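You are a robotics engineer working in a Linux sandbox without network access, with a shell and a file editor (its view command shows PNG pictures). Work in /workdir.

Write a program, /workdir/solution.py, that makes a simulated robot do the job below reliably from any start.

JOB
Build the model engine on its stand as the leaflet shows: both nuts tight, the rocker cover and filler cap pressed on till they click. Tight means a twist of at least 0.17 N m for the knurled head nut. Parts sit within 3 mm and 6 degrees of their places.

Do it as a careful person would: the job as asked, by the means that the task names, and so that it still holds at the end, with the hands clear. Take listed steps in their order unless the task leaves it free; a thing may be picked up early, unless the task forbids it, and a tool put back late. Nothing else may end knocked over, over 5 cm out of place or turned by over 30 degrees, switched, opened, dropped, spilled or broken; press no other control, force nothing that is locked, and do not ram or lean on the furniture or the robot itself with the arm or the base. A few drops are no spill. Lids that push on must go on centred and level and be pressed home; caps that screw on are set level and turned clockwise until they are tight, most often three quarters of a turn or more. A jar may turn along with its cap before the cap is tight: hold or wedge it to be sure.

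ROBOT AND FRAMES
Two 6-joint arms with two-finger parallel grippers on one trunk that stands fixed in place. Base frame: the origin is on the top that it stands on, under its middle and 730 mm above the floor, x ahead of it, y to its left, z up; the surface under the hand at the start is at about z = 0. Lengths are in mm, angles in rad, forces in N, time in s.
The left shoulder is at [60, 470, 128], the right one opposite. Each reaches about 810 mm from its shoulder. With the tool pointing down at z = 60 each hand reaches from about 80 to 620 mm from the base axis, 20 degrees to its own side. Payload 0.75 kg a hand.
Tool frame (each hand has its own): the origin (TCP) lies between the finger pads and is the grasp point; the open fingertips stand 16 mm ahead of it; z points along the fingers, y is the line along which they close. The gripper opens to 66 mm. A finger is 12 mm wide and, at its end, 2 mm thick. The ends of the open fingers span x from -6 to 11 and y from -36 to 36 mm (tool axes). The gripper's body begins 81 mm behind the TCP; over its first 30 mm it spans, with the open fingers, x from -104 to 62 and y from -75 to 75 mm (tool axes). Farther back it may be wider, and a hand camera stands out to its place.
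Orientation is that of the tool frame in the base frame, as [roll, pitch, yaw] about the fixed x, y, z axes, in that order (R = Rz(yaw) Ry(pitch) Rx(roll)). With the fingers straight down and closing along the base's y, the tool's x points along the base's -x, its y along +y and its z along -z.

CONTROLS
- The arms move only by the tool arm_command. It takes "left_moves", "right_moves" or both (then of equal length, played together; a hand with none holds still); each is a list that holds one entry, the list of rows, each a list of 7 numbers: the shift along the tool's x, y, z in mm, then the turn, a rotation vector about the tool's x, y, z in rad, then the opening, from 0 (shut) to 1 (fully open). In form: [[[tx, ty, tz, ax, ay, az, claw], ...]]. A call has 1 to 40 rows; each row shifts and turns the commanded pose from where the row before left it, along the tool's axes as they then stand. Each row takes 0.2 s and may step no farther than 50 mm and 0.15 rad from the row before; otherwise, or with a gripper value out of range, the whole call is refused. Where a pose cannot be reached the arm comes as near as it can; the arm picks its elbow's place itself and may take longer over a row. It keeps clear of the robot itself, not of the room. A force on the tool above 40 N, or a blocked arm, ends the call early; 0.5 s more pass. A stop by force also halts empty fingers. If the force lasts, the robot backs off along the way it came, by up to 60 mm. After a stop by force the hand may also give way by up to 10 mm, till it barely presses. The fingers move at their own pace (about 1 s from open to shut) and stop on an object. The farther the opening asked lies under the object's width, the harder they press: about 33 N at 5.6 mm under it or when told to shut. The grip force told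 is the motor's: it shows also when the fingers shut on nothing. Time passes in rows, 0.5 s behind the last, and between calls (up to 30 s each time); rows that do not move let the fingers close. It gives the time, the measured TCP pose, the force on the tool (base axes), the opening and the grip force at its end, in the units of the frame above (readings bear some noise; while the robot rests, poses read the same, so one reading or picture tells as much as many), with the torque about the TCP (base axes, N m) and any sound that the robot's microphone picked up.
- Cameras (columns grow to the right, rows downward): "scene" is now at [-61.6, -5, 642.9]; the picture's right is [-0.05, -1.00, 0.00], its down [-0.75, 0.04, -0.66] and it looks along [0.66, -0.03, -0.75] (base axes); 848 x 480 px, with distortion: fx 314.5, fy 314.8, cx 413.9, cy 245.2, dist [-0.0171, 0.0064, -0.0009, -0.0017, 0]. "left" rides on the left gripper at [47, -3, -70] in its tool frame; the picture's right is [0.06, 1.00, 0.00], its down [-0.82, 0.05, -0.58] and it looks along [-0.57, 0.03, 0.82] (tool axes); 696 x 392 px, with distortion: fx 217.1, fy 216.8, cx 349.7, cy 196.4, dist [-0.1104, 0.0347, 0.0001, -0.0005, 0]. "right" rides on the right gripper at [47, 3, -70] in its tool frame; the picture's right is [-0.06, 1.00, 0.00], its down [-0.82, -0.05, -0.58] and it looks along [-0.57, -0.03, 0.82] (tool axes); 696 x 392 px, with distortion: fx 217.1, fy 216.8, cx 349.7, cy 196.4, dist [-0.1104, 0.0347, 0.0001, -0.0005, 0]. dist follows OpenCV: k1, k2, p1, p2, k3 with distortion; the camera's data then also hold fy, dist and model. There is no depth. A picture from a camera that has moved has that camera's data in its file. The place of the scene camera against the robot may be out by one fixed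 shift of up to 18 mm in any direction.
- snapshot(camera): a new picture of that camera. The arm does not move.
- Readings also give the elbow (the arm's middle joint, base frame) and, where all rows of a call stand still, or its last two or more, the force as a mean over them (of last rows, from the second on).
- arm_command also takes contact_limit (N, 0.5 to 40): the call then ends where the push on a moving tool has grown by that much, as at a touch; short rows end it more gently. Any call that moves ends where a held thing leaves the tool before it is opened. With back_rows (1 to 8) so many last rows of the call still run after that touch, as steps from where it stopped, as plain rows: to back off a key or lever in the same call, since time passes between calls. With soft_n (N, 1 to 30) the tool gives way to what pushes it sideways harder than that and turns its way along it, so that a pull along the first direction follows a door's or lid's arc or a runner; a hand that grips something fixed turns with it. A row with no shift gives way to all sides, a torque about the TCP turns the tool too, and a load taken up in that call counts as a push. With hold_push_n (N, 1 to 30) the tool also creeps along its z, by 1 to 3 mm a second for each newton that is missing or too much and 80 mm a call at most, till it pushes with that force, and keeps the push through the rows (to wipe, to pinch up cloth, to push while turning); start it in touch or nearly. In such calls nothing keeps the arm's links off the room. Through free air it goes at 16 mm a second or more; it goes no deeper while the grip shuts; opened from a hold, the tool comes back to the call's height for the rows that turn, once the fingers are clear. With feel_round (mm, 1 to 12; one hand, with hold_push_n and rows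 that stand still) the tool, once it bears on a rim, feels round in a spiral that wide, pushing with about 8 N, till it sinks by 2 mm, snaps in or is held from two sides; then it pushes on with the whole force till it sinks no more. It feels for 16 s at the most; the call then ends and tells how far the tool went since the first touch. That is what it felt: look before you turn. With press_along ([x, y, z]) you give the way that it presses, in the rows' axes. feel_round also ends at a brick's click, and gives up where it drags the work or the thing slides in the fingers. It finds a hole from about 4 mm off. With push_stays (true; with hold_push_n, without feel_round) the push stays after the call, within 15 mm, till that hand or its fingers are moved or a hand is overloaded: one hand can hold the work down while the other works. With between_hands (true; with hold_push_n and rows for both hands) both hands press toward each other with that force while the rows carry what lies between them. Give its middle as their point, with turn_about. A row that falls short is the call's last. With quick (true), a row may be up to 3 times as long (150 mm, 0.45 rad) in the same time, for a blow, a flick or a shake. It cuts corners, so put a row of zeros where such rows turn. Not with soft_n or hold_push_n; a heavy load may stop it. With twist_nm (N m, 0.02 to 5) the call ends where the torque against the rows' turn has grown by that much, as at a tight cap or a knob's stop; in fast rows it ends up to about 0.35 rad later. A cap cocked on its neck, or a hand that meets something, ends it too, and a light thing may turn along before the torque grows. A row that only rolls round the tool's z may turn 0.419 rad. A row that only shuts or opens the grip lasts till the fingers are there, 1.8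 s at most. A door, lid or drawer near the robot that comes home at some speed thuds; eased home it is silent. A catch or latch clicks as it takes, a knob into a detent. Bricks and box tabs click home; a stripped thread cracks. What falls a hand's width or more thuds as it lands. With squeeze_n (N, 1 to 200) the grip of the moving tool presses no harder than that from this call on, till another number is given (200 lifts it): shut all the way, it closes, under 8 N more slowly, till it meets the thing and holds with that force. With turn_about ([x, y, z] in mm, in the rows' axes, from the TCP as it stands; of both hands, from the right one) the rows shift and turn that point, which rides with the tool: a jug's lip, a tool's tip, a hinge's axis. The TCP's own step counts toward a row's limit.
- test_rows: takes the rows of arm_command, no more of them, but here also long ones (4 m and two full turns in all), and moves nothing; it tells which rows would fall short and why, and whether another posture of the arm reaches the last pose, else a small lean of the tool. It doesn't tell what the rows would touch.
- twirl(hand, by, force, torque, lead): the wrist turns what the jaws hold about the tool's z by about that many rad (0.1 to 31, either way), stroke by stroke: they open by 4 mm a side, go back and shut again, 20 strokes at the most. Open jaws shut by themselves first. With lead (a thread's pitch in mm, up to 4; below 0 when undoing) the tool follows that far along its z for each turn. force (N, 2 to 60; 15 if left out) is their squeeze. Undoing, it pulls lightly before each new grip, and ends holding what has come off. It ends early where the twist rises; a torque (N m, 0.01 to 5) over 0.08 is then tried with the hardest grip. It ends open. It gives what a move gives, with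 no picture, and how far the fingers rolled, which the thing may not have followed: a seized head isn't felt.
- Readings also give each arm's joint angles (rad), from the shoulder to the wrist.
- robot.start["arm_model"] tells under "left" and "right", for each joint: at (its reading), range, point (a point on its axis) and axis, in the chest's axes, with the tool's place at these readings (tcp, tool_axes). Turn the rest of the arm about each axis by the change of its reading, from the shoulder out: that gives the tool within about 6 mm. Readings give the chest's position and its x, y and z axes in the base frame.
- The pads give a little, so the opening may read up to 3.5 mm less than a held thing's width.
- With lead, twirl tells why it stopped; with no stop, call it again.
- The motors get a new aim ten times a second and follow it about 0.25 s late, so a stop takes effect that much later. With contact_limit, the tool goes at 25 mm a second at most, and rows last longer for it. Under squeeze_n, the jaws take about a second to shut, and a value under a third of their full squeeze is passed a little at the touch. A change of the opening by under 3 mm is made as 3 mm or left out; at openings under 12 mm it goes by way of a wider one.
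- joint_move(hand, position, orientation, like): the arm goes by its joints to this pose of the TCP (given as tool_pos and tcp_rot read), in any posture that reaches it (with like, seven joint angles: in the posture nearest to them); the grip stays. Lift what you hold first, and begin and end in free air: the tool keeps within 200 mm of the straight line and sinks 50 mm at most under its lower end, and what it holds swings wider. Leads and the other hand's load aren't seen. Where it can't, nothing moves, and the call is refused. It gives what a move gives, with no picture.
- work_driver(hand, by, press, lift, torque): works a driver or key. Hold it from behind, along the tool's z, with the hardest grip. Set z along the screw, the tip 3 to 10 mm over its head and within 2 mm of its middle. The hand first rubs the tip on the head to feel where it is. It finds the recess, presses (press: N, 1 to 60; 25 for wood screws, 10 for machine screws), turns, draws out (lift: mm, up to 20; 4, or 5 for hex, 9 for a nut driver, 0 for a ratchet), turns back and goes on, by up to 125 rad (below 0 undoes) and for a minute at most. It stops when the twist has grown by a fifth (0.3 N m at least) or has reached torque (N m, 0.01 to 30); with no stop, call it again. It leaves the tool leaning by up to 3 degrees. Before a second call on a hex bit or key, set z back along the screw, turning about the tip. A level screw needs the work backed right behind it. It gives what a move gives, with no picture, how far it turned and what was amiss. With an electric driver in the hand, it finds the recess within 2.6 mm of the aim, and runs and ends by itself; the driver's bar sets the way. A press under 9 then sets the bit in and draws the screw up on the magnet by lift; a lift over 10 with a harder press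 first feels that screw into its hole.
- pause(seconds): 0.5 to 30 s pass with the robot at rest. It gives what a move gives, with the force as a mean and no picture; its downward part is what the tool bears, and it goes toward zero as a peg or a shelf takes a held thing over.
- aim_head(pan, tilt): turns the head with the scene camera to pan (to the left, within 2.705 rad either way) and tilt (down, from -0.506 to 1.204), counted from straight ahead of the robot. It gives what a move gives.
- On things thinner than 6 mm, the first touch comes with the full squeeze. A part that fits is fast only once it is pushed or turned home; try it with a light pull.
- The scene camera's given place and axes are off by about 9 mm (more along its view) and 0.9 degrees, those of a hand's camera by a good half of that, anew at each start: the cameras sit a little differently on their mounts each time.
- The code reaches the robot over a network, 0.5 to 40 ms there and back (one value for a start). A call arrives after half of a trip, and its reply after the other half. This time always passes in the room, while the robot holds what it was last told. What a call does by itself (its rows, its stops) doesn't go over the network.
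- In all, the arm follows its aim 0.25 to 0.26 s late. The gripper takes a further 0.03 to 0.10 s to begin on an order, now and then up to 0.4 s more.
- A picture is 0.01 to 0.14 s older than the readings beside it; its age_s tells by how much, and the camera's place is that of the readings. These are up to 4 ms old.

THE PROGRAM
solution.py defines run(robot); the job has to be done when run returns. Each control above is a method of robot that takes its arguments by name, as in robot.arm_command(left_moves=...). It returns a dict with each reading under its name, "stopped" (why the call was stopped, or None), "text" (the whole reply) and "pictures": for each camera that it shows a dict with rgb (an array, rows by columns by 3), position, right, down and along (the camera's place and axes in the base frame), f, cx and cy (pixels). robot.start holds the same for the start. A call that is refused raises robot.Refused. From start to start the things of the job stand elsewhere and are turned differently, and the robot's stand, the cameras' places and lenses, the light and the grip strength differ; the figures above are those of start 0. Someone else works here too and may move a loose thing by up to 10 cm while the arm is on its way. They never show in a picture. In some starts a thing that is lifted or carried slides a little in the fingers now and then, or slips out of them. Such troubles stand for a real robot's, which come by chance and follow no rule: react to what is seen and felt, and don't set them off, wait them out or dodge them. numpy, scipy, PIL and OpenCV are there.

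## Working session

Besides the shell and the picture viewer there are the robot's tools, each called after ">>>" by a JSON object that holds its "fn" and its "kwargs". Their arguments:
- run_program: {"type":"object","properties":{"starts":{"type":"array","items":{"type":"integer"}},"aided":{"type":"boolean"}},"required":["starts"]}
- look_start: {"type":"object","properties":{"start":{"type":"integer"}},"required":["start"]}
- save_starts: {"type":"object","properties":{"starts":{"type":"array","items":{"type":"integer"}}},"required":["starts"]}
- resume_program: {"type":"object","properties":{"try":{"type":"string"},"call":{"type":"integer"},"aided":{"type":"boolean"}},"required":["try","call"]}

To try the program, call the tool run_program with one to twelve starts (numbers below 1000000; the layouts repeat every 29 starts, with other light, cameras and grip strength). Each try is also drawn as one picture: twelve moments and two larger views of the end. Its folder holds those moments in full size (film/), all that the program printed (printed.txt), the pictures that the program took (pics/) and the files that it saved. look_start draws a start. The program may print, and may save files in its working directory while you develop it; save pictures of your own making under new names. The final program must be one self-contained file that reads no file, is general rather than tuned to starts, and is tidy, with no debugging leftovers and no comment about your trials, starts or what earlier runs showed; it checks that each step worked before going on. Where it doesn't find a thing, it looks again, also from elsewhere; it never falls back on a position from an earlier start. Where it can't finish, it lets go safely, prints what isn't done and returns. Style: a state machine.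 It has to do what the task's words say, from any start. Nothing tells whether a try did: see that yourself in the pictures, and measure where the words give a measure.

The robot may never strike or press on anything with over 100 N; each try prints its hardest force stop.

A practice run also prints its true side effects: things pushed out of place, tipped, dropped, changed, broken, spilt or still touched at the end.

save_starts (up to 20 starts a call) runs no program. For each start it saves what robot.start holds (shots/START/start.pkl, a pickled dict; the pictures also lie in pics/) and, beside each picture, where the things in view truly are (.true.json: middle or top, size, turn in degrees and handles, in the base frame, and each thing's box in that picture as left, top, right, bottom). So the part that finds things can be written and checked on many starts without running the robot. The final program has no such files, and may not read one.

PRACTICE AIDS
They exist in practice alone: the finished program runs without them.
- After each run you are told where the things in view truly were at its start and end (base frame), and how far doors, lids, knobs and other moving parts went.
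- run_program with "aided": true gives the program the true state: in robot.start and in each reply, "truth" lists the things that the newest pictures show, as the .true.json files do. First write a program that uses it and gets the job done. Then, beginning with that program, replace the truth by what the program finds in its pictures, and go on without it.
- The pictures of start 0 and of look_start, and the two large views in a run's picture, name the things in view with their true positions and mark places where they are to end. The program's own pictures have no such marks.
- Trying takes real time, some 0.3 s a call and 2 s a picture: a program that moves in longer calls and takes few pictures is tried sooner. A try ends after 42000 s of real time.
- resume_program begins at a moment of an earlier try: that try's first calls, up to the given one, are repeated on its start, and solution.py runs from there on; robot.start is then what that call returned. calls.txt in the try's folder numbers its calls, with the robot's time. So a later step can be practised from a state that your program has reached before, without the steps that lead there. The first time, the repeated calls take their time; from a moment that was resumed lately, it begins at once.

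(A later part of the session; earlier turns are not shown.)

```bash
cd /workdir && cat src/g_arm.py src/d_linkage.py
```

```text
from f_picture import *
# ----------------------------------------------------------------------------
# One arm: moving it in spite of friction, and what it feels
# ----------------------------------------------------------------------------


def camera_pose(data):
    axes = Rotation.from_matrix(np.array([data['right'], data['down'], data['along']]).T).as_matrix()
    return pose(data['position'], axes)


class Stopped(Exception):
    """A move ended early, or did not get where it should."""


class Arm:
    STIFFNESS = np.array([70, 250, 215, 80, 75, 12]) * 1e3
    BAND, BAND_PER_LEVER = np.array([3, 4, 7, 3, 1.5, 4.5]) / 1e3, np.array([0, 6, 0, 0, 0, 0]) / 1e3
    DROOP_PER_LEVER = np.array([0, -11, -11, 0, 0, 0]) / 1e3
    LEAST_RUN = np.array([8, 0, 0, 12, 12, 16]) / 1e3
    WRIST_REACH, ELBOW_ASIDE, TOUCH = 601.0, 545.0, 6.0
    MAST, MAST_ASIDE = np.array([-60.0, 0.0]), 95.0
    WIGGLE, WIGGLE_FORCE = 1.2, 1.2
    CREEP = 0.2  # how far the hand drifts outward in a step down

    def __init__(self, robot, side, belief):
        start = robot.start
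        self.robot, self.side = robot, side
        self.linkage = Linkage(start['arm_model'][side], np.array(start['chest position']))
        self.tool = TrueTool(belief, self.linkage)
        self.heard = ''
        self.read(start)
        self.mount = inverse(self.reading) @ camera_pose(start['pictures'][side])
        self.camera = Frame(belief, self.tool, self.mount, spread((3, 3, 7), 0.35))
        self.aim, self.aim_known = self.motors, False
        self.bias, self.rows_run = np.zeros(6), 0
        self.opening, self.calibrated = WIDEST, False

    def read(self, reply):
        self.reply = reply
        self.stands_at(pose(reply[self.side + '_tool_pos'],
                            Rotation.from_euler('xyz', reply[self.side + '_tcp_rot']).as_matrix()))
        self.width = reply[self.side + '_width']
        self.force, self.moment = (np.array(reply[self.side + name]) for name in ('_wrist_force', '_moment'))
        self.heard += str(reply.get('heard') or '')

    def stands_at(self, reading):
        self.reading, self.motors = reading, self.linkage.angles(reading)
        self.tool.moved_to(self.motors)

    def strain(self, world):
        """How near a pose lies to the arm's limits: 0 when easy, over 1 when out of reach."""
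        q = self.tool.motors_for(world)
        wrist = apply(world, -self.linkage.links[2] * Z)
        stretch = length(wrist - self.linkage.shoulder)
        to_mast = length(np.linspace(self.linkage.shoulder, wrist, 25)[:, :2] - self.MAST).min()
        elbow = self.linkage.shoulder[1] + self.linkage.links[0] * np.sin(q[1]) * np.sin(q[0])
        room = ((self.WRIST_REACH - stretch) / 25, (self.ELBOW_ASIDE + elbow) / 30, (to_mast - self.MAST_ASIDE) / 30,
                (2.75 - q[2]) / 0.3, (2.0 - abs(q[3])) / 0.5, (2.15 - q[4]) / 0.05, (q[4] - 0.2) / 0.3,
                (2.95 - abs(q[5])) / 0.4)
        return max(0.0, 1 - min(room))

    def may_go(self, world):
        """Asks the robot about a pose near the arm's foot or the camera's mast, as it keeps clear of them by itself."""
        points = apply(world, hand_points(WIDEST))
        to_foot, to_mast = self.linkage.shoulder * (1, 1, 0.1) - points, points * (-1, -1, 0)
        to_body = min(np.vstack([to_foot[length(to_foot).argmin()], to_mast[length(to_mast).argmin()]]), key=length)
        if length(to_body) > 150 or length(to_foot).min() < 105:
            return length(to_body) > 150
        goal = self.tool.motors_for(pose(4 * unit(to_body)) @ world)
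        way = [self.linkage.tool(q) for q in np.linspace(self.aim, goal, 10)]
        verdict = self.test(way)
        return 'the other arm' in verdict or not re.search(rf'short: row [\d, ]*{len(way) - 1} ', verdict)

    def has_room(self):
        """Whether the arm is free all round: where it is not, a move by its joints would take another posture."""
        way = [pose(14 * side) @ self.reading for side in (NIL, X, -X, Y, -Y, -Z)]
        return 'would meet' not in self.test(way) and self.motors[4] < 2.14

    def test(self, way):
        return self.robot.test_rows(**{self.side + '_moves': [self.rows_along(way)]})['text']

    def rows_along(self, way):
        return [twist_of(inverse(a) @ b).tolist() + [self.claw] for a, b in zip(way, way[1:])]

    def friction(self, q):
        """The middle and half the width of the band in which the aim may lead a joint without moving it."""
        levers = self.linkage.levers(q)
        return self.bias + self.DROOP_PER_LEVER * levers, self.BAND + self.BAND_PER_LEVER * np.abs(levers)

    def take_aim(self, aim):
        """Sets the aim outright, as a stop moves it and the reckoning of it drifts over many rows."""
        tool = self.linkage.tool(aim)
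        try:
            self.read(self.robot.joint_move(hand=self.side, position=tool[:3, 3].tolist(),
                                            orientation=Rotation.from_matrix(tool[:3, :3]).as_euler('xyz').tolist()))
        except self.robot.Refused:
            return
        self.aim_known, self.bias, self.rows_run = not self.reply['stopped'], np.zeros(6), 0
        self.aim = aim if self.aim_known else self.motors

    @property
    def claw(self):
        return float(np.clip(self.opening / WIDEST, 0, 1))

    def play(self, rows, **how):
        """Runs rows, and tells why they were stopped."""
        self.rows_run += len(rows)
        for first in range(0, len(rows), 40):
            self.read(self.robot.arm_command(**{self.side + '_moves': [rows[first:first + 40]]}, **how))
            if self.reply['stopped']:
                self.aim, self.aim_known = self.motors, False
                break
        return self.reply['stopped']

    def rows_to(self, aims):
        rows = []
        for aim in aims:
            a, b = self.linkage.tool(self.aim), self.linkage.tool(aim)
            step = twist_of(inverse(a) @ b)
            count = int(max(length(step[:3]) / 48, length(step[3:]) / 0.145)) + 1
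            rows += self.rows_along([blend(a, b, i / count) for i in range(count + 1)])
            self.aim = aim
        return rows

    def send(self, aims, still=0):
        if self.play(self.rows_to(aims + aims[-1:] * still)):
            raise Stopped(self.reply['stopped'])

    def aims_for(self, way):
        """Aims that lead each joint along a way of motor angles by as much as its friction takes."""
        if not self.aim_known and self.has_room():
            self.take_aim(self.motors + self.friction(self.motors)[0] - self.bias)
        lead, last, aims = 0, self.motors, []
        for q in way:
            middle, band = self.friction(q)
            lead, last = np.clip(lead + (q - last) / 0.0015, -1, 1), q
            aims.append(q + middle + lead * band)
        return aims

    def follow(self, way, still=0):
        """Moves through free air, and learns from where the joints come to rest."""
        before = way[-2] if len(way) > 1 else self.motors
        self.send(self.aims_for(way), still)
        if length(self.linkage.tool(way[-1])[:3, 3] - self.reading[:3, 3]) > 18:
            self.aim, self.aim_known = self.motors, False
            raise Stopped('the arm fell short')
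        if self.force[2] > self.TOUCH:
            return
        middle, band = self.friction(self.motors)
        lead = self.aim - self.motors - middle
        moved = np.abs(way[-1] - before) > 0.002
        self.bias += np.where(moved, 0.6 * (lead - band * np.sign(way[-1] - before)), lead - np.clip(lead, -band, band))
        self.bias = np.clip(self.bias, -0.035, 0.035)
        if self.rows_run > 300 and np.abs(self.bias).max() > 0.016:
            self.aim_known = False

    def straight_way(self, goal, stride):
        here = self.tool.world
        step = twist_of(inverse(here) @ goal)
        count = int(max(length(step[:3]) / stride, length(step[3:]) / 0.1) * 1.5) + 1
        return [self.tool.motors_for(blend(here, goal, s))
                for s in np.sin(np.linspace(0, np.pi / 2, count + 1)[1:]) ** 2]

    def go(self, goal, stride=25.0, still=0):
        self.follow(self.straight_way(goal, stride), still)

    def come_down(self, goal):
        """Comes to a pose afresh from above, each joint from the same side, as friction allows no small step."""
        q = self.tool.motors_for(goal)
        away = self.tool.motors_for(above(goal, 11)) - q
        away += np.where(away < -0.004, -1, 1) * np.maximum(self.LEAST_RUN - np.abs(away), 0)
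        self.follow([q + share * away for share in (1, 1, 1, 0.65, 0.3, 0)])

    def settle(self, goal):
        """Comes down to a pose, and tells by how much it has missed it."""
        self.come_down(goal)
        if (self.tool.world - goal)[2, 3] > 1.7:
            self.push(goal)
        return (self.tool.world - goal)[:3, 3]

    def lead_for(self, force, point):
        """By how much the aim has to lead the joints for a force at a point of the tool."""
        force = self.tool.world[:3, :3].T @ force
        return self.linkage.jacobian(self.motors).T @ np.r_[force, cross(point, force)] / self.STIFFNESS

    def push(self, goal, force=NIL, point=NIL):
        """Goes towards a pose as far as it can, with a force to spare."""
        self.send([aim + self.lead_for(force, point) for aim in self.aims_for(self.straight_way(goal, 6))], 1)

    def wiggle(self, shift, point):
        """Pushes on by a short shift, and on the way presses a point of the tool lightly to each side in turn."""
        sides = np.vstack([ring(8)[np.arange(8) * 3 % 8], NIL])
        way = [self.tool.motors_for(pose(self.WIGGLE * side + share * shift) @ self.tool.world)
               for side, share in zip(sides, np.linspace(0.4, 1, len(sides)))]
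        aims = [aim + self.lead_for(self.WIGGLE_FORCE * side, point) for aim, side in zip(self.aims_for(way), sides)]
        self.send(list(np.repeat(aims, 2, axis=0)))

    def jaws(self, opening, squeeze=200):
        """Lets the arm go slack and moves the fingers. They open in short steps, as a tip may be caught on a part."""
        rows = self.rows_to(self.aims_for([self.motors]))
        for step in np.r_[np.arange(opening, self.width, -3.2)[:0:-1], opening]:
            self.opening = step
            rows.append([0.0] * 6 + [self.claw])
        if self.play(rows, squeeze_n=squeeze):
            raise Stopped(self.reply['stopped'])

    def roll(self, angle, pace=0.41, **how):
        """Turns the hand about its own axis to an angle of the last joint, and tells why it was stopped."""
        self.aims_for([])
        by = float(angle - self.aim[5])
        count = int(abs(by) / pace) + 1
        self.aim = np.r_[self.aim[:5], angle]
        return self.play([[0.0] * 5 + [by / count, self.claw]] * count, **how)
from c_kit import *
# ----------------------------------------------------------------------------
# Arm kinematics
# ----------------------------------------------------------------------------

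FLANGE = rot(-90 * DEG * Y) @ DOWN


class Linkage:
    """Waist, shoulder, elbow and a roll-pitch-roll wrist; all angles are zero with the arm straight up."""

    def __init__(self, model, chest):
        points = np.array(model['point']) + chest
        self.shoulder = points[1]
        self.links = length(np.diff([points[1], points[3], points[5], model['tcp'] + chest], axis=0))

    def chain(self, q):
        """The tool's pose, and a point on each joint's axis with that axis."""
        waist = rot(q[0] * Z)
        fore = waist @ rot((q[1] + q[2] - np.pi / 2) * Y)
        rolled = fore @ rot(q[3] * X)
        hand = rolled @ rot(q[4] * Y) @ rot(q[5] * X)
        elbow = self.shoulder + self.links[0] * waist @ (np.sin(q[1]), 0, np.cos(q[1]))
        wrist = elbow + self.links[1] * fore[:, 0]
        tool = pose(wrist + self.links[2] * hand[:, 0], hand @ FLANGE)
        return (tool, np.array([self.shoulder, self.shoulder, elbow, wrist, wrist, wrist]),
                np.array([Z, waist[:, 1], waist[:, 1], fore[:, 0], rolled[:, 1], hand[:, 0]]))

    def tool(self, q):
        return self.chain(q)[0]

    def jacobian(self, q):
        """The tool's twist in its own frame for a turn of each joint."""
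        tool, points, axes = self.chain(q)
        return np.hstack([cross(axes, tool[:3, 3] - points) @ tool[:3, :3], axes @ tool[:3, :3]]).T

    def levers(self, q):
        """The hand's lever for gravity about each joint, in units of the forearm's length."""
        tool, points, axes = self.chain(q)
        return (cross(apply(tool, -110 * Z) - points, -Z) * axes).sum(1) / self.links[1]

    def angles(self, tool):
        """The joint angles for a pose; the elbow is straight where it is out of reach."""
        upper, fore, hand = self.links
        wrist = apply(tool, -hand * Z) - self.shoulder
        elbow = np.arccos(np.clip((wrist @ wrist - upper ** 2 - fore ** 2) / (2 * upper * fore), -1, 1))
        shoulder = (np.arctan2(length(wrist[:2]), wrist[2])
                    - np.arctan2(fore * np.sin(elbow), upper + fore * np.cos(elbow)))
        m = (rot(bearing(wrist) * Z) @ rot((shoulder + elbow - np.pi / 2) * Y)).T @ tool[:3, :3] @ FLANGE.T
        return np.array([bearing(wrist), shoulder, elbow, np.arctan2(m[1, 0], -m[2, 0]),
                         np.arccos(np.clip(m[0, 0], -1, 1)), np.arctan2(m[0, 1], m[0, 2])])
```

```bash
cd /workdir && cp -r src src_067 && cat src/j_plan.py
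```

```text
from i_finding import *
# ----------------------------------------------------------------------------
# Room for the hand, and ways through the air
# ----------------------------------------------------------------------------

PARKED = {'left': pose((270, 380, 230), DOWN), 'right': pose((300, -400, 230), DOWN)}


class Relief:
    """The height of everything on the table, in cells of 1 mm, widened by several margins."""

    CORNER, CELLS = np.array([-100.0, -700.0]), (850, 1400)
    MARGINS = (1, 3, 7, 14)
    CLUTTER, MAST = lattice((250, 400), (-700, 700), [150]), 55 * ring(12) + 700 * Z

    def __init__(self, world, *without, reserved=()):
        board = [lattice(*np.outer(BOARD_HALF, (-1, 1)), [BOARD_TOP]), self.CLUTTER] + FIXTURES.pieces()
        pieces = [apply(world.board.world, corners) for corners in board] + ROBOT.pieces() + [self.MAST, *reserved]
        pieces += [apply(part.world, corners) for part in {world.stand, world.leaflet, *world.present()} - {*without}
                   for corners in part.kind.shape.pieces() if not (part.mounted and part.name == 'gasket')]
        heights = np.zeros(self.CELLS, np.int16)
        for corners in sorted(pieces, key=lambda corners: corners[:, 2].max()):
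            hull = cv2.convexHull((corners[:, 1::-1] - self.CORNER[::-1]).round().astype(np.int32))
            cv2.fillConvexPoly(heights, hull, round(corners[:, 2].max()))
        self.maps = [cv2.dilate(heights, cv2.getStructuringElement(cv2.MORPH_ELLIPSE, (2 * m + 1,) * 2))
                     for m in self.MARGINS]

    def cells(self, points):
        cells = np.clip((points[..., :2] - self.CORNER + 0.5).astype(int), 0, np.array(self.CELLS) - 1)
        return cells[..., 0], cells[..., 1]

    def room(self, points, shyness=1.0):
        """The widest margin that the points keep; shyness is the share of it that they need below them too."""
        cells = self.cells(points)
        for margin, heights in zip(self.MARGINS[::-1], self.maps[::-1]):
            if (points[..., 2] - shyness * margin > heights[cells] - 0.6).all():
                return margin
        return 0

    def clearance(self, points):
        """How far points lie from the nearest thing that stands on the board or the table."""
        bare = self.maps[0] < BOARD_TOP + 3
        return cv2.distanceTransform(bare.astype(np.uint8), cv2.DIST_L2, 5)[self.cells(points)]


def awkwardness(arm, relief, tool, rise, points, slant=0.35):
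    """A cost for working at a pose and coming to it from above; infinite where that can't be done."""
    if tool[2, 2] > -0.6 or abs(tool[2, 1]) > slant:
        return np.inf
    strain = arm.strain(pose(rise * Z) @ tool)
    if strain > 1:
        return np.inf
    strain = max(strain, arm.strain(tool))
    room = relief.room(apply(tool, points) + 3 * Z, np.clip((TIP - points[:, 2] - 8) / 40, 0, 1))
    if strain > 1 or not room:
        return np.inf
    return 2 * strain ** 2 + 3 / room + 0.1 * abs(arm.tool.motors_for(tool)[5]) + 3 * abs(tool[2, 1])


def lifted(arm, tool, height=0):
    """The pose raised to a height, and drawn in towards the shoulder as far as it takes to reach it."""
    tool = pose(max(height - tool[2, 3], 0) * Z) @ tool
    wrist = apply(tool, -arm.linkage.links[2] * Z) - arm.linkage.shoulder
    beyond = length(wrist[:2]) - np.sqrt(max((arm.WRIST_REACH - 0.5) ** 2 - wrist[2] ** 2, 0))
    return pose(-max(beyond, 0) * unit(wrist * (1, 1, 0))) @ tool


def leaned(arm, tool, point):
    """The pose leant outward about a point of the tool, as far as it takes to reach it with a little to spare."""
    pivot, wrist = apply(tool, [point, -arm.linkage.links[2] * Z])
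    beyond = max(length(wrist - arm.linkage.shoulder) - arm.WRIST_REACH + 4, 0)
    lever = cross(wrist - pivot, unit(wrist - arm.linkage.shoulder))
    return pose(pivot, rot(-beyond * lever / (lever @ lever))) @ pose(-pivot) @ tool


def air_way(arm, relief, goal, points):
    """Motor angles that go up as far as needed, across and down to the goal."""
    here, best = arm.tool.world, None
    lowest = min(here[2, 3], goal[2, 3], 300)
    if length((goal - here)[:2, 3]) > 40:
        lowest = max(lowest, 80 - (points @ here[2, :3]).min())
    for height in np.arange(lowest, 330, 25):
        up, over = lifted(arm, here, height), lifted(arm, goal, height)
        shares = np.linspace(0, 1, 6)
        rise = [arm.tool.motors_for(blend(here, up, s)) for s in shares]
        fall = [arm.tool.motors_for(blend(over, goal, s)) for s in shares]
        way = np.vstack([rise[:-1], np.linspace(rise[-1], fall[0], 50), fall[1:]])
        tools = np.array([arm.tool.world_at(q) for q in way])
        rooms = [relief.room(apply(tool, points)) for tool in tools[5:-5]]
        cost = np.mean(1 / (np.array(rooms) + 0.01)) + height / 5000
        if best is None or cost < best[0]:
            best = cost, way, tools
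        if min(rooms) == relief.MARGINS[-1]:
            break
    _, way, tools = best
    steps = np.array([twist_of(inverse(a) @ b) for a, b in zip(tools, tools[1:])])
    rows = np.r_[0, np.cumsum(np.maximum(length(steps[:, :3]) / 40, length(steps[:, 3:]) / 0.13) + 1e-6)]
    ticks = np.arange(int(rows[-1]) + 3)
    ticks = np.cumsum(np.minimum(np.minimum(ticks + 1, ticks[::-1] + 0.4), 2.4))
    return np.array([np.interp(ticks / ticks[-1] * rows[-1], rows, q) for q in way.T]).T


def fly(world, arm, goal):
    """Takes a hand, with what it holds, through the air to a pose; nothing may pass between its fingers."""
    held = next((part for part in world.present() if part.parent is arm.tool), None)
    width = round(max(arm.width, arm.opening))
    between = [finger_points(share * width, side, 3) for share, side in product((0.2, 0.6), (-1, 1))]
    points = np.vstack([hand_points(width), *between])
    if held:
        points = np.vstack([points, apply(held.local, held.kind.shape.filling(10))])
    arm.follow(air_way(arm, Relief(world, held), goal, points), 1)


def park(world, but=None):
    for arm in world.arms:
        if arm is not but and length((arm.tool.world - PARKED[arm.side])[:3, 3]) > 45:
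            fly(world, arm, PARKED[arm.side])


def viewpoint(world, place, lowest=85, unlike=(), subject=None):
    """An arm and a pose from which its camera sees a place from close by, and not from where it was seen before."""
    options, relief = [], Relief(world)
    screens = [(part.kind.shape, inverse(part.world)) for part in world.present()
               if part is not subject and length(part.middle - place) < 160]
    around = place + 12 * ring(6)
    for arm in world.arms:
        for turn, lean, height in lattice((0, -50, 50, -100, 100, -140, 140), (0, 20, 35), lowest + np.r_[0, 30, 80]):
            axes = rot(bearing(place - arm.linkage.shoulder) * Z) @ rot(-lean * DEG * Y) @ rot(turn * DEG * Z) @ DOWN
            tool = lifted(arm, pose(place + height * Z - axes @ (-0.15 * height, 0, height) * (1, 1, 0), axes))
            eye = (tool @ arm.camera.local)[:3, 3]
            cost = awkwardness(arm, relief, tool, 0, hand_points(WIDEST) + 15 * Z) + length(eye - place) / 50
            cost += lean / 60 + length((tool - arm.tool.world)[:3, 3]) / 700 + abs(turn) / 300
            cost += sum(3 * shape.hides(apply(into, around), apply(into, eye), 0).mean() for shape, into in screens)
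            cost += sum(5 * max(0.7 - length(unit(eye - place) - unit(old - place)), 0) for old in unlike)
            options.append((cost, arm, tool))
    options.sort(key=lambda option: option[0])
    return next(((arm, tool) for cost, arm, tool in options if cost < np.inf and arm.may_go(tool)), (None, None))


def visit(world, place, *focus, **how):
    """Looks at a place with a hand's camera; gives nothing where none can get there."""
    arm, tool = viewpoint(world, place, **how)
    if arm:
        park(world, arm)
        arm.opening = WIDEST
        fly(world, arm, tool)
        return world.look(arm, *focus)


# ----------------------------------------------------------------------------
# Planning how to take a part and where to put it
# ----------------------------------------------------------------------------


@dataclass(eq=False)
class Grasp:
    tool: np.ndarray    # the tool's pose in the part's frame
    width: float
    cost: float = 0.0

    @property
    def opening(self):
        return min(self.width + 14, WIDEST)


def gripping(hold, lean, depth):
    """The tool's pose that leans about the y axis of a hold, with the fingertips so far beyond it."""
    return hold @ pose(NIL, DOWN @ rot(lean * Y)) @ pose((-2.5, 0, depth - TIP))


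def grasps_of(kind, leans):
    """The hand leans about the line of closing; beyond 30 degrees it takes a part by the very tips."""
    grasps = []
    for lean, lowest in product(np.multiply(leans, DEG), {kind.lowest, max(kind.lowest, 0)}):
        depth = (kind.pinch - lowest - 5 * abs(np.sin(lean))) / np.cos(lean) if abs(lean) < 31 * DEG else 5.0
        seen_end_on = kind.height > 50 and 15 * DEG < lean < 45 * DEG
        cost = 3 * abs(lean) + 2 * seen_end_on + 3 * (lowest > kind.lowest)
        grasps.append(Grasp(gripping(pose((kind.along, 0, kind.pinch)), lean, depth), kind.width, cost))
    return grasps


def turning_grasps(kind, leans):
    """Grasps from any side from which the hand does not run into the part."""
    if not kind.holds:
        return grasps_of(kind, leans)
    grasps = [Grasp(gripping(hold, lean * DEG, 5), width) for hold, width in kind.holds for lean in leans]
    return [grasp for grasp in grasps if not any(
        kind.shape.contains(apply(grasp.tool, hand_points(width))).any() for width in (grasp.width + 2, grasp.opening))]


@dataclass
class Move:
    """A part's way from one pose to another in one grip."""
    cost: float = np.inf
    part: Part = None
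    arm: Arm = None
    grasp: Grasp = None
    start: np.ndarray = None
    goal: np.ndarray = None
    mounts: bool = False


def cheapest(moves):
    return min([Move(), *moves], key=lambda move: move.cost)


class Planner:
    def __init__(self, world, part, seat=None):
        self.world, self.part, self.kind, self.seat = world, part, part.kind, seat
        self.relief = Relief(world, part)
        self.grasps = grasps_of(part.kind, (0, 10, -10, 20, -20, 30, -30) + (40, -40) * (part.kind.ways == 2))

    def easiest(self, arm, grasp, choices, opening, rise):
        """Of some poses of the part, each with a cost of its own, the easiest in a grasp."""
        best, slant = (np.inf, None), 0.72 if self.kind.holds else 0.35
        for cost, place in choices:
            if cost + 0.25 < best[0]:
                cost += awkwardness(arm, self.relief, place @ grasp.tool, rise, hand_points(opening), slant)
                if cost < best[0] and arm.may_go(place @ grasp.tool):
                    best = cost, place
        return best

    def takings(self, start, grasps):
        """The ways to pick the part up from a pose."""
        if self.kind.ways == ROUND and abs(start[2, 2]) < 0.99:
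            start = start @ spin(bearing(start[2]))
        choices = [(0, start @ turn) for turn in self.kind.alike]
        for arm, grasp in product(self.world.arms, grasps):
            cost, place = self.easiest(arm, grasp, choices, grasp.opening, 40)
            if cost < np.inf:
                yield Move(cost, self.part, arm, grasp, place)

    @cached_property
    def mountings(self):
        kind = self.kind
        choices = [(0, self.seat @ pose(kind.rest * Z) @ turn) for turn in kind.alike]
        return {(arm, grasp): self.easiest(arm, grasp, choices, kind.width + 7, kind.depth - kind.rest + 13)
                for arm, grasp in product(self.world.arms, self.grasps)}

    def direct(self, start):
        moves = []
        for move in self.takings(start, self.grasps):
            cost, goal = self.mountings[move.arm, move.grasp]
            moves.append(replace(move, cost=move.cost + cost + move.grasp.cost, goal=goal, mounts=True))
        return cheapest(moves)

    def free_places(self, reserved):
        places, relief = apply(self.world.board.world, BOARD_GRID), Relief(self.world, self.part, reserved=reserved)
        to_edge = (BOARD_HALF - np.abs(BOARD_GRID[:, :2])).min(1)
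        room, chosen = np.minimum(relief.clearance(places), to_edge + 10) - self.kind.size, []
        while len(chosen) < 8 and room.max() > (28 if len(chosen) > 3 else 8):
            chosen.append(places[room.argmax()])
            room[length(places - chosen[-1]) < 75] = 0
        return chosen

    def resting(self, place, axes):
        """The part's poses at a place, tilted like these axes, for all headings."""
        foot = (self.kind.shape.corners @ axes[2]).min() * Z + axes[:, 2] * self.kind.pinch * (1, 1, 0)
        return [pose(place) @ spin(heading * DEG) @ pose(-foot, axes) for heading in range(0, 360, 15)]

    def set_down(self, takings, choices):
        choices, best = sorted(choices, key=lambda choice: choice[0]), Move()
        for move in takings:
            if move.cost < best.cost:
                cost, goal = self.easiest(move.arm, move.grasp, choices, move.grasp.opening, 40)
                if goal is not None:
                    cost += sum(4 * (1 + (end @ move.grasp.tool)[2, 2]) for end in (move.start, goal))
                    best = cheapest([best, replace(move, cost=move.cost + cost, goal=goal)])
        return best

    def upright_goals(self, places):
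        """Poses from which the part can be mounted, each with the cost of that."""
        kind, goals = self.kind, []
        foot = length(kind.shape.corners[kind.shape.corners[:, 2] < 1, :2]).min()
        slack = min(0.35 * np.arctan2(foot, kind.height / 2), 15 * DEG)
        for place in places:
            onward = self.direct(pose(place) @ spin(bearing(self.seat[:3, 0]))).cost
            for share in (0, 0.5, -0.5, 1, -1) if kind.ways == ROUND else [0]:
                for goal in self.resting(place, rot(share * slack * Y)):
                    cost = onward if kind.ways == ROUND else self.direct(goal).cost
                    goals.append((cost + 1.5 * abs(share) + length(place - self.part.middle) / 600, goal))
        return goals

    def halfway_goals(self, places, attitudes, grasps):
        """Poses from which the part can be turned on in one of these grasps, each with the cost of that."""
        return [(2 * cheapest(self.takings(goal, grasps)).cost, goal)
                for place, axes in product(places, attitudes) for goal in self.resting(place, axes)]

    def detour(self, *reserved):
        """A move that stands the part up, or else gives it a quarter turn, or else only brings it into the open."""
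        kind, start, places = self.kind, self.part.world, self.free_places(reserved)
        takings = sorted(self.takings(start, turning_grasps(kind, np.arange(-180, 180, 7.5))),
                         key=lambda move: move.cost)
        move = self.set_down(takings, self.upright_goals(places))
        if kind.thin or tilt_of(start) < 20 * DEG or not takings:
            return move
        slanting = turning_grasps(kind, (45, -45, 135, -135))
        up = max((X, -X, Y, -Y, Z, -Z), key=start[2, :3].dot)
        for extra, attitudes, grasps in (
                (6, [rot(swing(end, Z)) for end in (X, -X)], [grasp for grasp in slanting if grasp.tool[2, 2] < -0.5]),
                (12, [start[:3, :3] @ rot(swing(up, start[2, :3]))], slanting)):
            if move.cost > extra + 3:
                other = self.set_down(takings, self.halfway_goals(places, attitudes, grasps))
                move = cheapest([move, replace(other, cost=other.cost + extra)])
        return move

    def next_move(self):
        if tilt_of(self.part.world) < 7 * DEG or self.kind.ways != ROUND:
            move = self.direct(self.part.world)
            if move.cost < 6 or (move.arm and self.kind.has_holder):
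                return move
            return cheapest([move, self.detour()])
        return self.detour()


FINGERTIP = np.array([2.5, WIDEST / 2 + 2, TIP])


def piston_push(world, mouth):
    """An arm, its axes and the fingertip with which it can go down a bore."""
    relief, options = Relief(world), []
    for arm, side, lean, heading in product(world.arms, (-1, 1), (0, 12, -12), range(0, 360, 15)):
        tip, axes = FINGERTIP * (1, side, 1), mouth[:3, :3] @ rot(heading * DEG * Z) @ DOWN @ rot(lean * DEG * Y)
        tool = pose(mouth[:3, 3] - axes @ tip, axes)
        travel = twist_of(inverse(arm.tool.world) @ tool)
        cost = awkwardness(arm, relief, pose(5 * Z) @ tool, 25, hand_points(WIDEST)) + abs(lean) / 10
        options.append((cost + length(travel[:3]) / 400 + length(travel[3:]) / 8, arm, axes, tip))
    cost, arm, axes, tip = min(options, key=lambda option: option[0])
    return arm if cost < np.inf else None, axes, tip


def over_nut(seat, roll):
    """The tool's pose for turning a nut, with the fingertips about as high as the valve gear."""
    return seat @ pose((6 + TIP) * Z) @ spin(roll) @ pose(NIL, DOWN)


def outward(arm, seat):
    return bearing(seat[:3, 3] - arm.linkage.shoulder) - bearing(seat[:3, 0])


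def turning_strain(arm, seat):
    return arm.strain(pose(10 * Z) @ over_nut(seat, outward(arm, seat)))


class StandPlanner:
    """Plans a small shift of the stand, where the large parts and the nuts could not be reached on it otherwise."""

    SHIFTS, TURNS = np.vstack([r * ring(24) for r in (20, 30, 42, 60, 80)]), (0, 12, -12, 24, -24, 36, -36)
    BULK, SUPPORTS = STAND.shape.filling(10), np.vstack([0.9 * STAND.shape.corners[:8:2], NIL])

    def __init__(self, world):
        self.world, self.start, self.needs = world, world.stand.world, []
        self.small = [part for part in world.present() if part.kind.ways == ROUND]
        self.relief = Relief(world, world.stand, *self.small)
        for part in world.present():
            if part.kind.host == 'stand' and part.kind.ways != ROUND:
                planner, over = Planner(world, part), pose(part.kind.seats[0]) @ pose((part.kind.depth + 15) * Z)
                self.needs.append([(move.arm, over @ turn @ move.grasp.tool) for turn in part.kind.alike
                                   for move in planner.takings(part.world, planner.grasps)])

    def strain(self, place):
        nuts = [min(turning_strain(arm, place @ pose((x, 0, HEAD_TOP))) for arm in self.world.arms) for x in STUDS]
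        return max(nuts + [min(arm.strain(place @ tool) for arm, tool in need) for need in self.needs if need])

    def stays_level(self, place):
        """Neither its feet nor its middle may come up to the board's edge, from either side."""
        before, after = (np.array([self.world.edge_near(point)[1] for point in apply(end, self.SUPPORTS)])
                         for end in (self.start, place))
        return (after * np.sign(before) > np.minimum(np.abs(before), (12, 12, 12, 12, 40)) - 1).all()

    def swept(self, place):
        return np.vstack([apply(blend(self.start, place, share), self.BULK) for share in (0.5, 1)])

    def in_the_way(self, place):
        swept = self.swept(place)[:, None, :2]
        return [part for part in self.small if length(part.middle - place[:3, 3]) < 200
                and length(swept - apply(part.world, part.kind.shape.corners)[:, :2]).min() < 9]

    def next_move(self, bearable):
        """The shift, or first the move of a small part that is in its way; none while the strain is bearable."""
        world, now, choices = self.world, self.strain(self.start), []
        if now < bearable:
            return Move()
        for shift, turn in product(self.SHIFTS, self.TURNS):
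            goal = pose(self.start[:3, 3] + shift, rot(turn * DEG * Z) @ self.start[:3, :3])
            room = self.stays_level(goal) and self.relief.room(self.swept(goal) + 6 * Z, 0)
            if room >= 7 and (after := self.strain(goal)) < min(now - 0.1, 0.9):
                choices.append((4 * after ** 2 + length(shift) / 40 + abs(turn) / 25 + 7 / room
                                + 3 * (len(self.in_the_way(goal)) + (length(shift) > 45) + (abs(turn) > 25)), goal))
        planner = Planner(world, world.stand)
        planner.relief = Relief(world)
        takings = list(planner.takings(self.start, planner.grasps))
        planner.relief = self.relief
        move = planner.set_down(takings, choices)
        if move.arm and (obstacles := self.in_the_way(move.goal)):
            return Planner(world, obstacles[0], move.goal @ pose(STUD_TOP * Z)).detour(self.swept(move.goal))
        return move
```

```bash
cd /workdir && cat src/l_handling.py
```

```text
from k_scout import *
# ----------------------------------------------------------------------------
# Handling one part
# ----------------------------------------------------------------------------

SLID = spread((3.5, 0.4, 3), (1.5, 8, 1.5))
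HARDEST = 33.0  # N: more than any push fit takes
TIGHT, TIGHT_ENOUGH = 0.25, 0.21  # N m: the 0.17 that are asked for, with margins for the reading


class Setback(Exception):
    """A step did not work out."""


class Handling:
    OFFSETS = lattice(*[np.arange(-4, 4.1, 0.25)] * 2, [0])

    def __init__(self, world, move, seat):
        self.world, self.move, self.arm, self.part, self.kind = world, move, move.arm, move.part, move.part.kind
        self.host, self.spot = world.named(self.kind.host or 'stand'), pose(seat)
        self.grasp, self.idle_twists = move.grasp, [0.07]

    @property
    def seat(self):
        return self.host.world @ self.spot

    def jolted(self, by=0.7):
        """The stand is light, and any touch may have moved it."""
        self.world.stand.loosen(spread((by, by, 0.05), (0.05, 0.05, 0.4)))

    def rise(self, by):
        here = self.arm.tool.world
        self.arm.go(lifted(self.arm, here, here[2, 3] + by), 12, 1)

    def grip_pose(self):
        tool = self.kind.most_like(self.part.world, self.move.start) @ self.grasp.tool
        tips = apply(tool, np.vstack([hand_points(self.grasp.width), hand_points(self.grasp.opening)]))
        margin = 0 if self.kind.thin else 1.5
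        return pose(max((self.world.floor_at(tips) + margin - tips[:, 2]).max(), 0) * Z) @ tool

    def reach(self):
        """Brings the open hand over the part, and tells whether it still lies there."""
        arm, part = self.arm, self.part
        park(self.world, arm)
        arm.opening, planned = self.grasp.opening, self.grip_pose()
        clear = max(self.kind.height - self.kind.lowest, 18, self.kind.size * abs(part.world[2, 0]))
        fly(self.world, arm, lifted(arm, above(planned, clear + 35)))
        leeway = ROLLED if self.kind.ways == ROUND else SHIFTED
        seen = self.world.look(arm, (part, leeway)).shows(part)
        if length((self.grip_pose() - planned)[:3, 3]) > 15:
            return False
        arm.go(lifted(arm, above(self.grip_pose(), clear + (8 if seen else 20))), still=1)
        part.found = self.world.look(arm, (part, leeway)).shows(part)
        return part.found and length((self.grip_pose() - planned)[:3, 3]) < 15

    def take(self):
        arm, part, kind = self.arm, self.part, self.kind
        arm.go(above(self.grip_pose(), 8), 10, 1)
        self.world.look(arm, (part, ROLLED / 2))
        goal = self.grip_pose()
        arm.go(goal, 4)
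        miss = (arm.tool.world - goal)[:3, 3]
        for _ in range(4):
            if length(miss[:2]) > 1.8 or abs(miss[2]) > 2:
                miss = arm.settle(goal)
        if kind.thin:
            arm.push(pose(-2 * Z) @ goal)
        ideal = inverse(goal) @ part.world
        print('      take', (arm.tool.world - goal)[:3, 3], arm.force)  # DEBUG
        arm.jaws(0, kind.squeeze)
        if not -4.5 < arm.width - self.grasp.width < 2.5:
            arm.jaws(self.grasp.opening)
            self.rise(40)
            part.found = False
            raise Setback(f'the fingers did not close on the {kind.name}')
        part.hand_to(arm.tool)
        arm.heard = ''
        part.loosen(spread((0.7, 1.5, 0.5), (1, 1, 1.5)), part.pivot)
        part.oversize.loosen(0.5)
        part.pin(arm.tool, ideal, spread((50, 0.2, 50), (1, 90, 0.4)), part.pivot)
        self.world.look(arm, (part, 0.7 * SLID))
        if kind is not STAND:
            part.as_laid = False
            self.rise(35)
            self.watch()

    @property
    def slipped(self):
        return self.arm.width < self.grasp.width - 7

    def watch(self, *others):
        """Sees whether the part is still in the hand, and how it sits there."""
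        if self.slipped:
            raise Setback(f'the {self.kind.name} slipped out of the fingers')
        self.part.loosen(spread((0.2, 0.03, 0.2), (0.1, 0.5, 0.05)), self.part.pivot)
        return self.world.look(self.arm, (self.part, SLID), *others)

    def sink(self, point, height, target, most=0, stride=12):
        """Takes a point of the tool down till a height has fallen to a target, and pushes harder where held back."""
        arm, down, force = self.arm, -self.seat[:3, 2], 0
        creep = arm.CREEP * unit((arm.tool.world[:3, 3] - arm.linkage.shoulder) * (1, 1, 0))
        axes = arm.tool.world[:3, :3]
        while height() > target and force <= max(most, 2.5) and arm.force[2] < HARDEST and not self.clicked:
            if force and self.skidded:
                break
            before = height()
            step = np.clip(before - target + 2, 3, min(stride, 6) if force else stride)
            goal = pose(apply(arm.tool.world, point) + step * down - creep - axes @ point, axes)
            arm.push(goal, force * down, point)
            print(f'      sink {step:.1f} F{force} -> {height():.1f}', self.miss()[0], arm.force, round(length(rotvec(axes.T @ arm.tool.world[:3, :3])) / DEG, 1))  # DEBUG
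            if before - height() < 0.35 * step:
                force += 2.5 if force < 5 else 5
            else:
                axes, force = arm.tool.world[:3, :3], force * (force >= 5)
        return height()

    def lower(self, target, most=0, stride=12):
        return self.sink(self.part.local[:3, 3], self.height, target, most, stride)

    @property
    def clicked(self):
        """Whether the part has snapped home, and has not popped out since."""
        return self.kind.clicks and self.arm.heard.rfind('snap') > self.arm.heard.rfind('pop')

    @property
    def skidded(self):
        """Whether a small part is sliding off the rim of its seat, where a harder push would tip it in the fingers."""
        return (self.part.held and self.move.mounts and not self.kind.spans_studs
                and self.height() > self.kind.depth - 2.5 and length(self.miss()[0]) > 2.4)

    def release(self, parent, opening):
        self.part.hand_to(parent)
        self.arm.jaws(opening)

    def holding_at(self, place):
        """The tool's pose that holds the part at a place, as it now sits in the fingers."""
        return leaned(self.arm, place @ inverse(self.part.local), self.part.local[:3, 3])

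    def set_down(self):
        arm, part, move = self.arm, self.part, self.move
        goal = self.kind.most_like(move.goal, move.goal @ move.grasp.tool @ part.local)
        fly(self.world, arm, self.holding_at(pose(22 * Z) @ goal))
        self.watch()
        arm.go(self.holding_at(pose(5 * Z) @ goal), 6)
        self.sink(NIL, lambda: part.world[2, 3] - goal[2, 3], -1, stride=4)
        self.release(GROUND, self.grasp.opening)
        lying = tilt_of(goal) > 45 * DEG
        settled = pose(NIL, rot(swing(part.world[:3, :3] @ (goal[2, :3] if lying else Z), Z))) @ part.world
        settled[:3, 3] = *part.world[:2, 3], goal[2, 3] if lying else min(goal[2, 3], BOARD_TOP)
        part.put(GROUND, settled, spread(0.4, 0.3))
        part.loosen(NUDGED, part.pivot)
        self.rise(45)
        part.found = self.world.look(arm, (part, 2 * ROLLED)).shows(part)

    def turn_back(self):
        """Changes the move, so that the part goes back to where it was taken from."""
        self.move = replace(self.move, goal=self.move.start, mounts=False)

    def drag(self):
        """Slides the stand along the board, as it is too heavy to lift."""
        arm, stand, force = self.arm, self.part, 3
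        goal = self.move.goal @ inverse(stand.local)
        heading = unit((goal - arm.tool.world)[:3, 3] * (1, 1, 0))
        while (left := (goal - arm.tool.world)[:3, 3] @ heading) > 9 and force <= 15:
            arm.push(blend(arm.tool.world, goal, min(20 / left, 1)), force * heading, TIP * Z)
            print(f'      drag F{force} {left:.0f}', (goal - arm.tool.world)[:3, 3], arm.force)  # DEBUG
            force += 1.5 * ((goal - arm.tool.world)[:3, 3] @ heading > left - 4)
        self.release(GROUND, WIDEST)
        stand.loosen(spread((4, 4, 1), (0.7, 0.7, 2)))
        self.rise(60)
        stand.found = self.world.look(arm, (stand, SHIFTED)).shows(stand)

    def height(self):
        return (inverse(self.seat) @ self.part.world)[2, 3]

    def over_seat(self, height):
        planned = self.move.goal @ self.grasp.tool @ self.part.local
        return self.holding_at(self.kind.most_like(self.seat, planned) @ pose(height * Z))

    def miss(self):
        """How far the part's underside is off to the side of its seat, and by how much it is turned."""
        ideal = self.kind.most_like(self.seat, self.part.world) @ pose(self.height() * Z)
        return (self.part.world - ideal)[:3, 3], rotvec(self.part.world[:3, :3] @ ideal[:3, :3].T)[2]

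    def watch_seat(self):
        return self.watch((self.world.stand, NUDGED), (self.host, None))

    def sees_seat(self):
        return any(map(self.watch_seat().shows, (self.world.stand, self.host)))

    def carry(self):
        """Brings the part over its seat, and finds that with the hand's camera."""
        arm, world, depth = self.arm, self.world, self.kind.depth
        if not (view := world.look(None)).shows(world.stand):
            view.track(world.stand, SHIFTED, 0.55)
        fly(world, arm, self.over_seat(depth + 30))
        if not self.sees_seat():
            if not any(world.look(eye, (world.stand, SHIFTED)).shows(world.stand) for eye in (None, arm)):
                raise Setback('the stand is not where it was')
            fly(world, arm, self.over_seat(depth + 30))
            self.watch_seat()
        if self.kind.spans_studs:
            for side in (-55, 55):
                arm.go(lifted(arm, pose(side * self.seat[:3, 1]) @ self.over_seat(depth + 22)), still=1)
                self.watch_seat()
            arm.go(self.over_seat(depth + 22))
        arm.go(self.over_seat(depth + 12), 10, 1)
        self.watch_seat()
        self.watch_from_afar()

    def watch_from_afar(self):
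        """The scene camera sees from the side how a large part hangs in the fingers."""
        if self.kind.ways != ROUND and self.host is self.world.stand:
            self.world.look(None, (self.part, SLID))

    def align(self, offset):
        """Holds the part just over its seat, so far off to the side."""
        for attempt in range(6):
            self.arm.come_down(pose(offset) @ self.over_seat(self.kind.depth + 5))
            self.watch_seat()
            aside, twist = self.miss()
            print('   align', offset, aside, round(twist / DEG, 1), round(self.height() - self.kind.depth, 1))  # DEBUG
            if length(aside - offset) + 0.7 * self.kind.size * abs(twist) < 0.8 + 0.15 * attempt:
                return
        if length(aside - offset) > 4:
            self.arm.aim_known = False
            raise Setback(f'the {self.kind.name} could not be held over its seat')

    def learn_from_rim(self):
        """A part that has met the rim of its seat shows at what height it truly is."""
        self.watch_seat()
        print('   rim', round(self.height() - self.kind.depth, 1), self.miss()[0], end='')  # DEBUG
        if -2 < self.height() - self.kind.depth < 5:
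            self.part.oversize.loosen()
            relative = pose((self.kind.depth - self.height()) * Z) @ inverse(self.host.world) @ self.part.world
            self.part.pin(self.host, relative, spread((50, 50, 0.5), 90))
        print(' ->', round(self.height() - self.kind.depth, 1), self.miss()[0], round(100 * self.part.oversize.share, 1))  # DEBUG

    def thread(self, force):
        """Works the part down over the tips of the studs, and tells whether it is past their shoulders."""
        kind, past = self.kind, self.kind.depth - STUD_TIP - 5
        self.lower(kind.depth - 4.5, force, 5)
        self.watch_seat()
        for _ in range(9):
            print('   thread', round(self.height() - past - 5, 1), round(self.askew(), 1), self.miss()[0])  # DEBUG
            if not (kind.rest + 3 if kind.rest else past) < self.upper_end() < kind.depth - 3:
                break
            if self.askew() > 2.5:
                self.level()
            self.arm.wiggle(-4.5 * self.seat[:3, 2] - np.clip(self.miss()[0], -1.2, 1.2), self.part.local[:3, 3])
            self.watch_seat()
        return self.upper_end() < past

    def slide_in(self, force):
        """Lets the part down onto its seat and presses it home, and tells whether it went all the way."""
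        kind, play = self.kind, 12 if self.kind.spans_studs else max(4.5, self.kind.height / 8)
        if kind.spans_studs:
            started = self.thread(force)
        else:
            started = self.lower(kind.depth - 4, force) <= kind.depth - (2.5 if kind.clicks else 4) or self.clicked
        if kind.name == 'gasket' or not started:
            return started and length(self.miss()[0]) < 6
        if kind.rest:
            self.lower(kind.rest + 1.5, kind.force + 5)
        elif length(self.miss()[0]) < play + 0.5 and (kind.clicks or 1.5 < self.lower(-3, 5) < 12):
            self.lower(-3, 40 if kind.clicks else 15 if kind.spans_studs else 25, 5)
        self.jolted(max(length(self.miss()[0]) / 2, 0.7))
        self.watch_seat()
        print('   end', round(self.height(), 1), self.miss()[0], round(self.askew(), 1))  # DEBUG
        if kind.clicks:
            return self.clicked
        return self.height() < kind.rest + 4 and length(self.miss()[0]) < play and self.askew() < 6

    def askew(self):
        """By how much the part's one end is higher than its middle."""
        return self.kind.size * abs((inverse(self.seat) @ self.part.world)[2, 0])

    def upper_end(self):
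        return self.height() + self.askew()

    def level(self):
        """A part that is held back at one end tips in the fingers, and would jam on the studs."""
        self.arm.push(pose(self.miss()[0] / 2) @ self.over_seat(self.upper_end() + 1))

    def back_out(self):
        if self.kind.spans_studs:
            self.level()
        self.rise(self.kind.depth + 10 - self.height())

    def get_clear(self):
        if self.move.mounts and length(self.miss()[0]) < 12 and self.height() < self.kind.depth + 5:
            self.back_out()
        self.rise(15)

    def leave_on_seat(self):
        kind, gasket = self.kind, self.world.named('gasket')
        self.release(self.host, kind.width + 8)
        self.part.seat_at(self.spot, spread((0.4, 0.4, 0.2 + kind.rest / 3), 0.4))
        if kind.name == 'head':
            gasket.seat_at(pose(gasket.kind.seats[0]), spread(0.4, 0.4))

    def insert(self):
        """Tries the likeliest untried place for the seat, allowing for how the hand drifted on its last ways down."""
        chance, drift = (1 + (length(self.OFFSETS) / 1.2) ** 2) ** -2, NIL
        for attempt in range(4 if self.kind.clicks else 7 if self.kind.ways == ROUND else 10):
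            self.align(self.OFFSETS[chance.argmax()] - drift)
            aside = self.miss()[0]
            if self.slide_in(min(5 * (attempt + (not self.kind.clicks)), self.kind.force)):
                return self.leave_on_seat()
            self.jolted()
            self.learn_from_rim()
            drift = (drift + np.clip(self.miss()[0] - aside, -3, 3) * (self.height() > self.kind.depth - 3)) / 2
            chance *= 1 - 0.85 * np.exp(-(length(self.OFFSETS - aside - drift) / 1.1) ** 2)
            self.back_out()
            self.watch_from_afar()
            if not self.sees_seat():
                self.carry()
        raise Setback(f'the {self.kind.name} would not go onto its seat')

    def in_place(self):
        """A gasket may still hang on the studs, as the head takes it down; a nut on its thread can only be too high."""
        off = twist_of(inverse(self.spot) @ self.kind.most_like(self.part.local, self.spot))
        print('   seated', self.part.found, off * (1, 1, 1, 57, 57, 57))  # DEBUG
        if self.kind.name == 'gasket':
            return length(off[:2]) < 3 and off[2] < self.kind.depth - 8
        if self.kind.name == 'nut':
            return off[2] < 4
        return length(off[:3]) < 4 and length(off[3:]) < 7 * DEG

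    def look_at_seat(self):
        """Looks for the part on its seat, from other sides too where it is not seen in place."""
        world, part = self.world, self.part
        sought = (part, spread((2, 2, 4), 4)) if self.kind.ways == ROUND else (part, spread((10, 5, 4), 4), 0.56)
        focus, eyes, seen = ((world.stand, NUDGED), sought), [], False
        self.rise(45)
        self.jolted()
        view = world.look(self.arm, *focus)
        while view:
            print('   share', round(view.fits[part].share, 2))  # DEBUG
            seen |= view.shows(part)
            eyes.append(view.camera.world[:3, 3])
            if (seen and self.in_place()) or len(eyes) == 3:
                break
            view = visit(world, apply(part.world, part.kind.height * Z), *focus, lowest=60, unlike=eyes, subject=part)
        return seen

    def write_off(self):
        """Takes a part that has left the fingers as loose, unless it is on its seat and needs no pressing home."""
        part, kind = self.part, self.kind
        over_seat = self.move.mounts and length(self.miss()[0]) < 5
        if over_seat:
            part.hand_to(self.host)
            part.seat_at(self.spot, spread((0.7, 0.7, 1 + kind.rest / 2), 1))
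        part.found = over_seat and self.look_at_seat()
        part.mounted = part.found and length(self.miss()[0]) < 3 and (kind.name == 'piston' or not kind.force)
        if not part.mounted:
            part.hand_to(GROUND)

    def push_piston(self):
        """Pushes the piston down its bore with one fingertip, and tells whether it is down."""
        world, kind, bore = self.world, self.kind, self.spot[0, 3]
        self.rise(45)
        arm, axes, tip = piston_push(world, self.host.world @ pose((bore, 0, self.host.kind.height)))
        if not arm:
            raise Setback('no finger can reach into the bore')
        self.arm, arm.opening, self.spot = arm, WIDEST, pose((bore, 0, BORES[bore]))

        def over(height):
            return pose(apply(self.host.world, (bore, 0, self.host.kind.height + height)) - axes @ tip, axes)

        park(world, arm)
        fly(world, arm, lifted(arm, over(kind.rest + 30)))
        world.look(arm, (world.stand, NUDGED), (self.host, None))
        for _ in range(4):
            arm.come_down(goal := over(kind.rest + 3))
            if length((arm.tool.world - goal)[:2, 3]) < 1.3:
                break
        self.jolted()
        self.part.seat_at(self.spot, spread((0.4, 0.4, 1.5), 0.4))
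        return self.sink(tip, lambda: apply(inverse(self.seat) @ arm.tool.world, tip)[2] - kind.height, 1.2, 20) < 3

    def round_nut(self, higher=0):
        heading = bearing((inverse(self.seat) @ self.arm.tool.world)[:3, 1]) - np.pi / 2
        higher += np.clip(self.height() / 2, 0, 3)
        return leaned(self.arm, pose(higher * Z) @ over_nut(self.seat, heading), TIP * Z)

    def face_nut(self):
        """Brings the hand that reaches it best upright over the nut."""
        self.rise(25)
        self.arm = min(self.world.arms, key=lambda arm: turning_strain(arm, self.seat) - 0.3 * (arm is self.arm))
        self.arm.opening = self.grasp.opening
        park(self.world, self.arm)
        fly(self.world, self.arm, lifted(self.arm, pose(25 * Z) @ over_nut(self.seat, outward(self.arm, self.seat))))

    def clear_roll(self, first):
        """The first angle of the last joint at which the open fingers pass beside the valve gear."""
        closing = bearing((inverse(self.seat) @ self.arm.tool.world)[:3, 1]) + self.arm.motors[5]
        return next(roll for roll in first + np.arange(0, np.pi, 0.05) if abs(np.sin(closing - roll)) > 0.75)

    def clear_of_head(self):
        return apply(inverse(self.seat) @ self.arm.tool.world, TIP * Z)[2] > 2.5

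    def take_nut(self, first):
        """Turns the open hand back well above the valve gear, and closes it lightly on the nut, clear of the head."""
        arm = self.arm
        for higher in (14, 18, 22):
            arm.go(self.round_nut(higher), 6)
            if free := (arm.tool.world - self.round_nut())[2, 3] > 8:
                break
        arm.opening = self.grasp.opening
        if not free or arm.roll(self.clear_roll(first)):
            raise Setback('the hand did not come free of the nut')
        self.jolted()
        self.part.loosen(spread((0, 0, 0.6), 0))
        self.world.look(arm, (self.world.stand, NUDGED), (self.part, None))
        for attempt in range(8):
            miss = arm.settle(self.round_nut())
            print('      nut miss', miss, self.part.local[:3, 3], arm.force[2])  # DEBUG
            if length(miss[:2]) < 1.3 + 0.2 * attempt and miss[2] < 1.7 + 0.12 * attempt and self.clear_of_head():
                arm.jaws(0, 8)
                if self.clear_of_head():
                    break
                arm.jaws(self.grasp.opening)
        else:
            raise Setback('the fingers did not get round the nut')
        if arm.width < self.kind.width - 6:
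            raise Setback('the fingers did not close on the nut')

    def stroke(self, slowly):
        """Runs the nut down by most of a turn in a light grip, and tells whether it met resistance."""
        self.take_nut(-2.8)
        stopped = self.arm.roll(2.8, 0.17 if slowly else 0.41, twist_nm=0.07)
        print('   stroke', round(self.arm.motors[5], 2), self.arm.moment[2], self.arm.width, (inverse(self.seat) @ self.arm.tool.world)[:3, 3])  # DEBUG
        if not stopped:
            self.idle_twists.append(self.arm.moment[2])
        self.arm.jaws(self.kind.width + 8)
        return bool(stopped) or self.idle_twists[-1] > np.median(self.idle_twists) + 0.08

    def tighten(self):
        """Turns the nut in small steps in the hardest grip, and tells whether it got tight."""
        self.take_nut(-2.4)
        self.arm.jaws(0)
        arm, twists, last = self.arm, [0.0], self.arm.aim[5] + 2.5
        arm.push(arm.tool.world, -8 * self.seat[:3, 2], TIP * Z)
        while arm.aim[5] < last and np.mean(twists[-2:]) < TIGHT and arm.width > self.kind.width - 6:
            if arm.roll(arm.aim[5] + np.clip(TIGHT - twists[-1], 0.04, 0.2 if twists[1:] else 0.1)):
                break
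            twists.append(float(arm.moment[2] - np.median(self.idle_twists)))
            if twists[-1] > TIGHT / 2:
                last = min(last, arm.aim[5] + 0.9)
        print('   tighten', np.round(twists, 2).tolist())  # DEBUG
        arm.jaws(self.kind.width + 8)
        return np.mean(sorted(twists)[-2:]) >= TIGHT_ENOUGH
```

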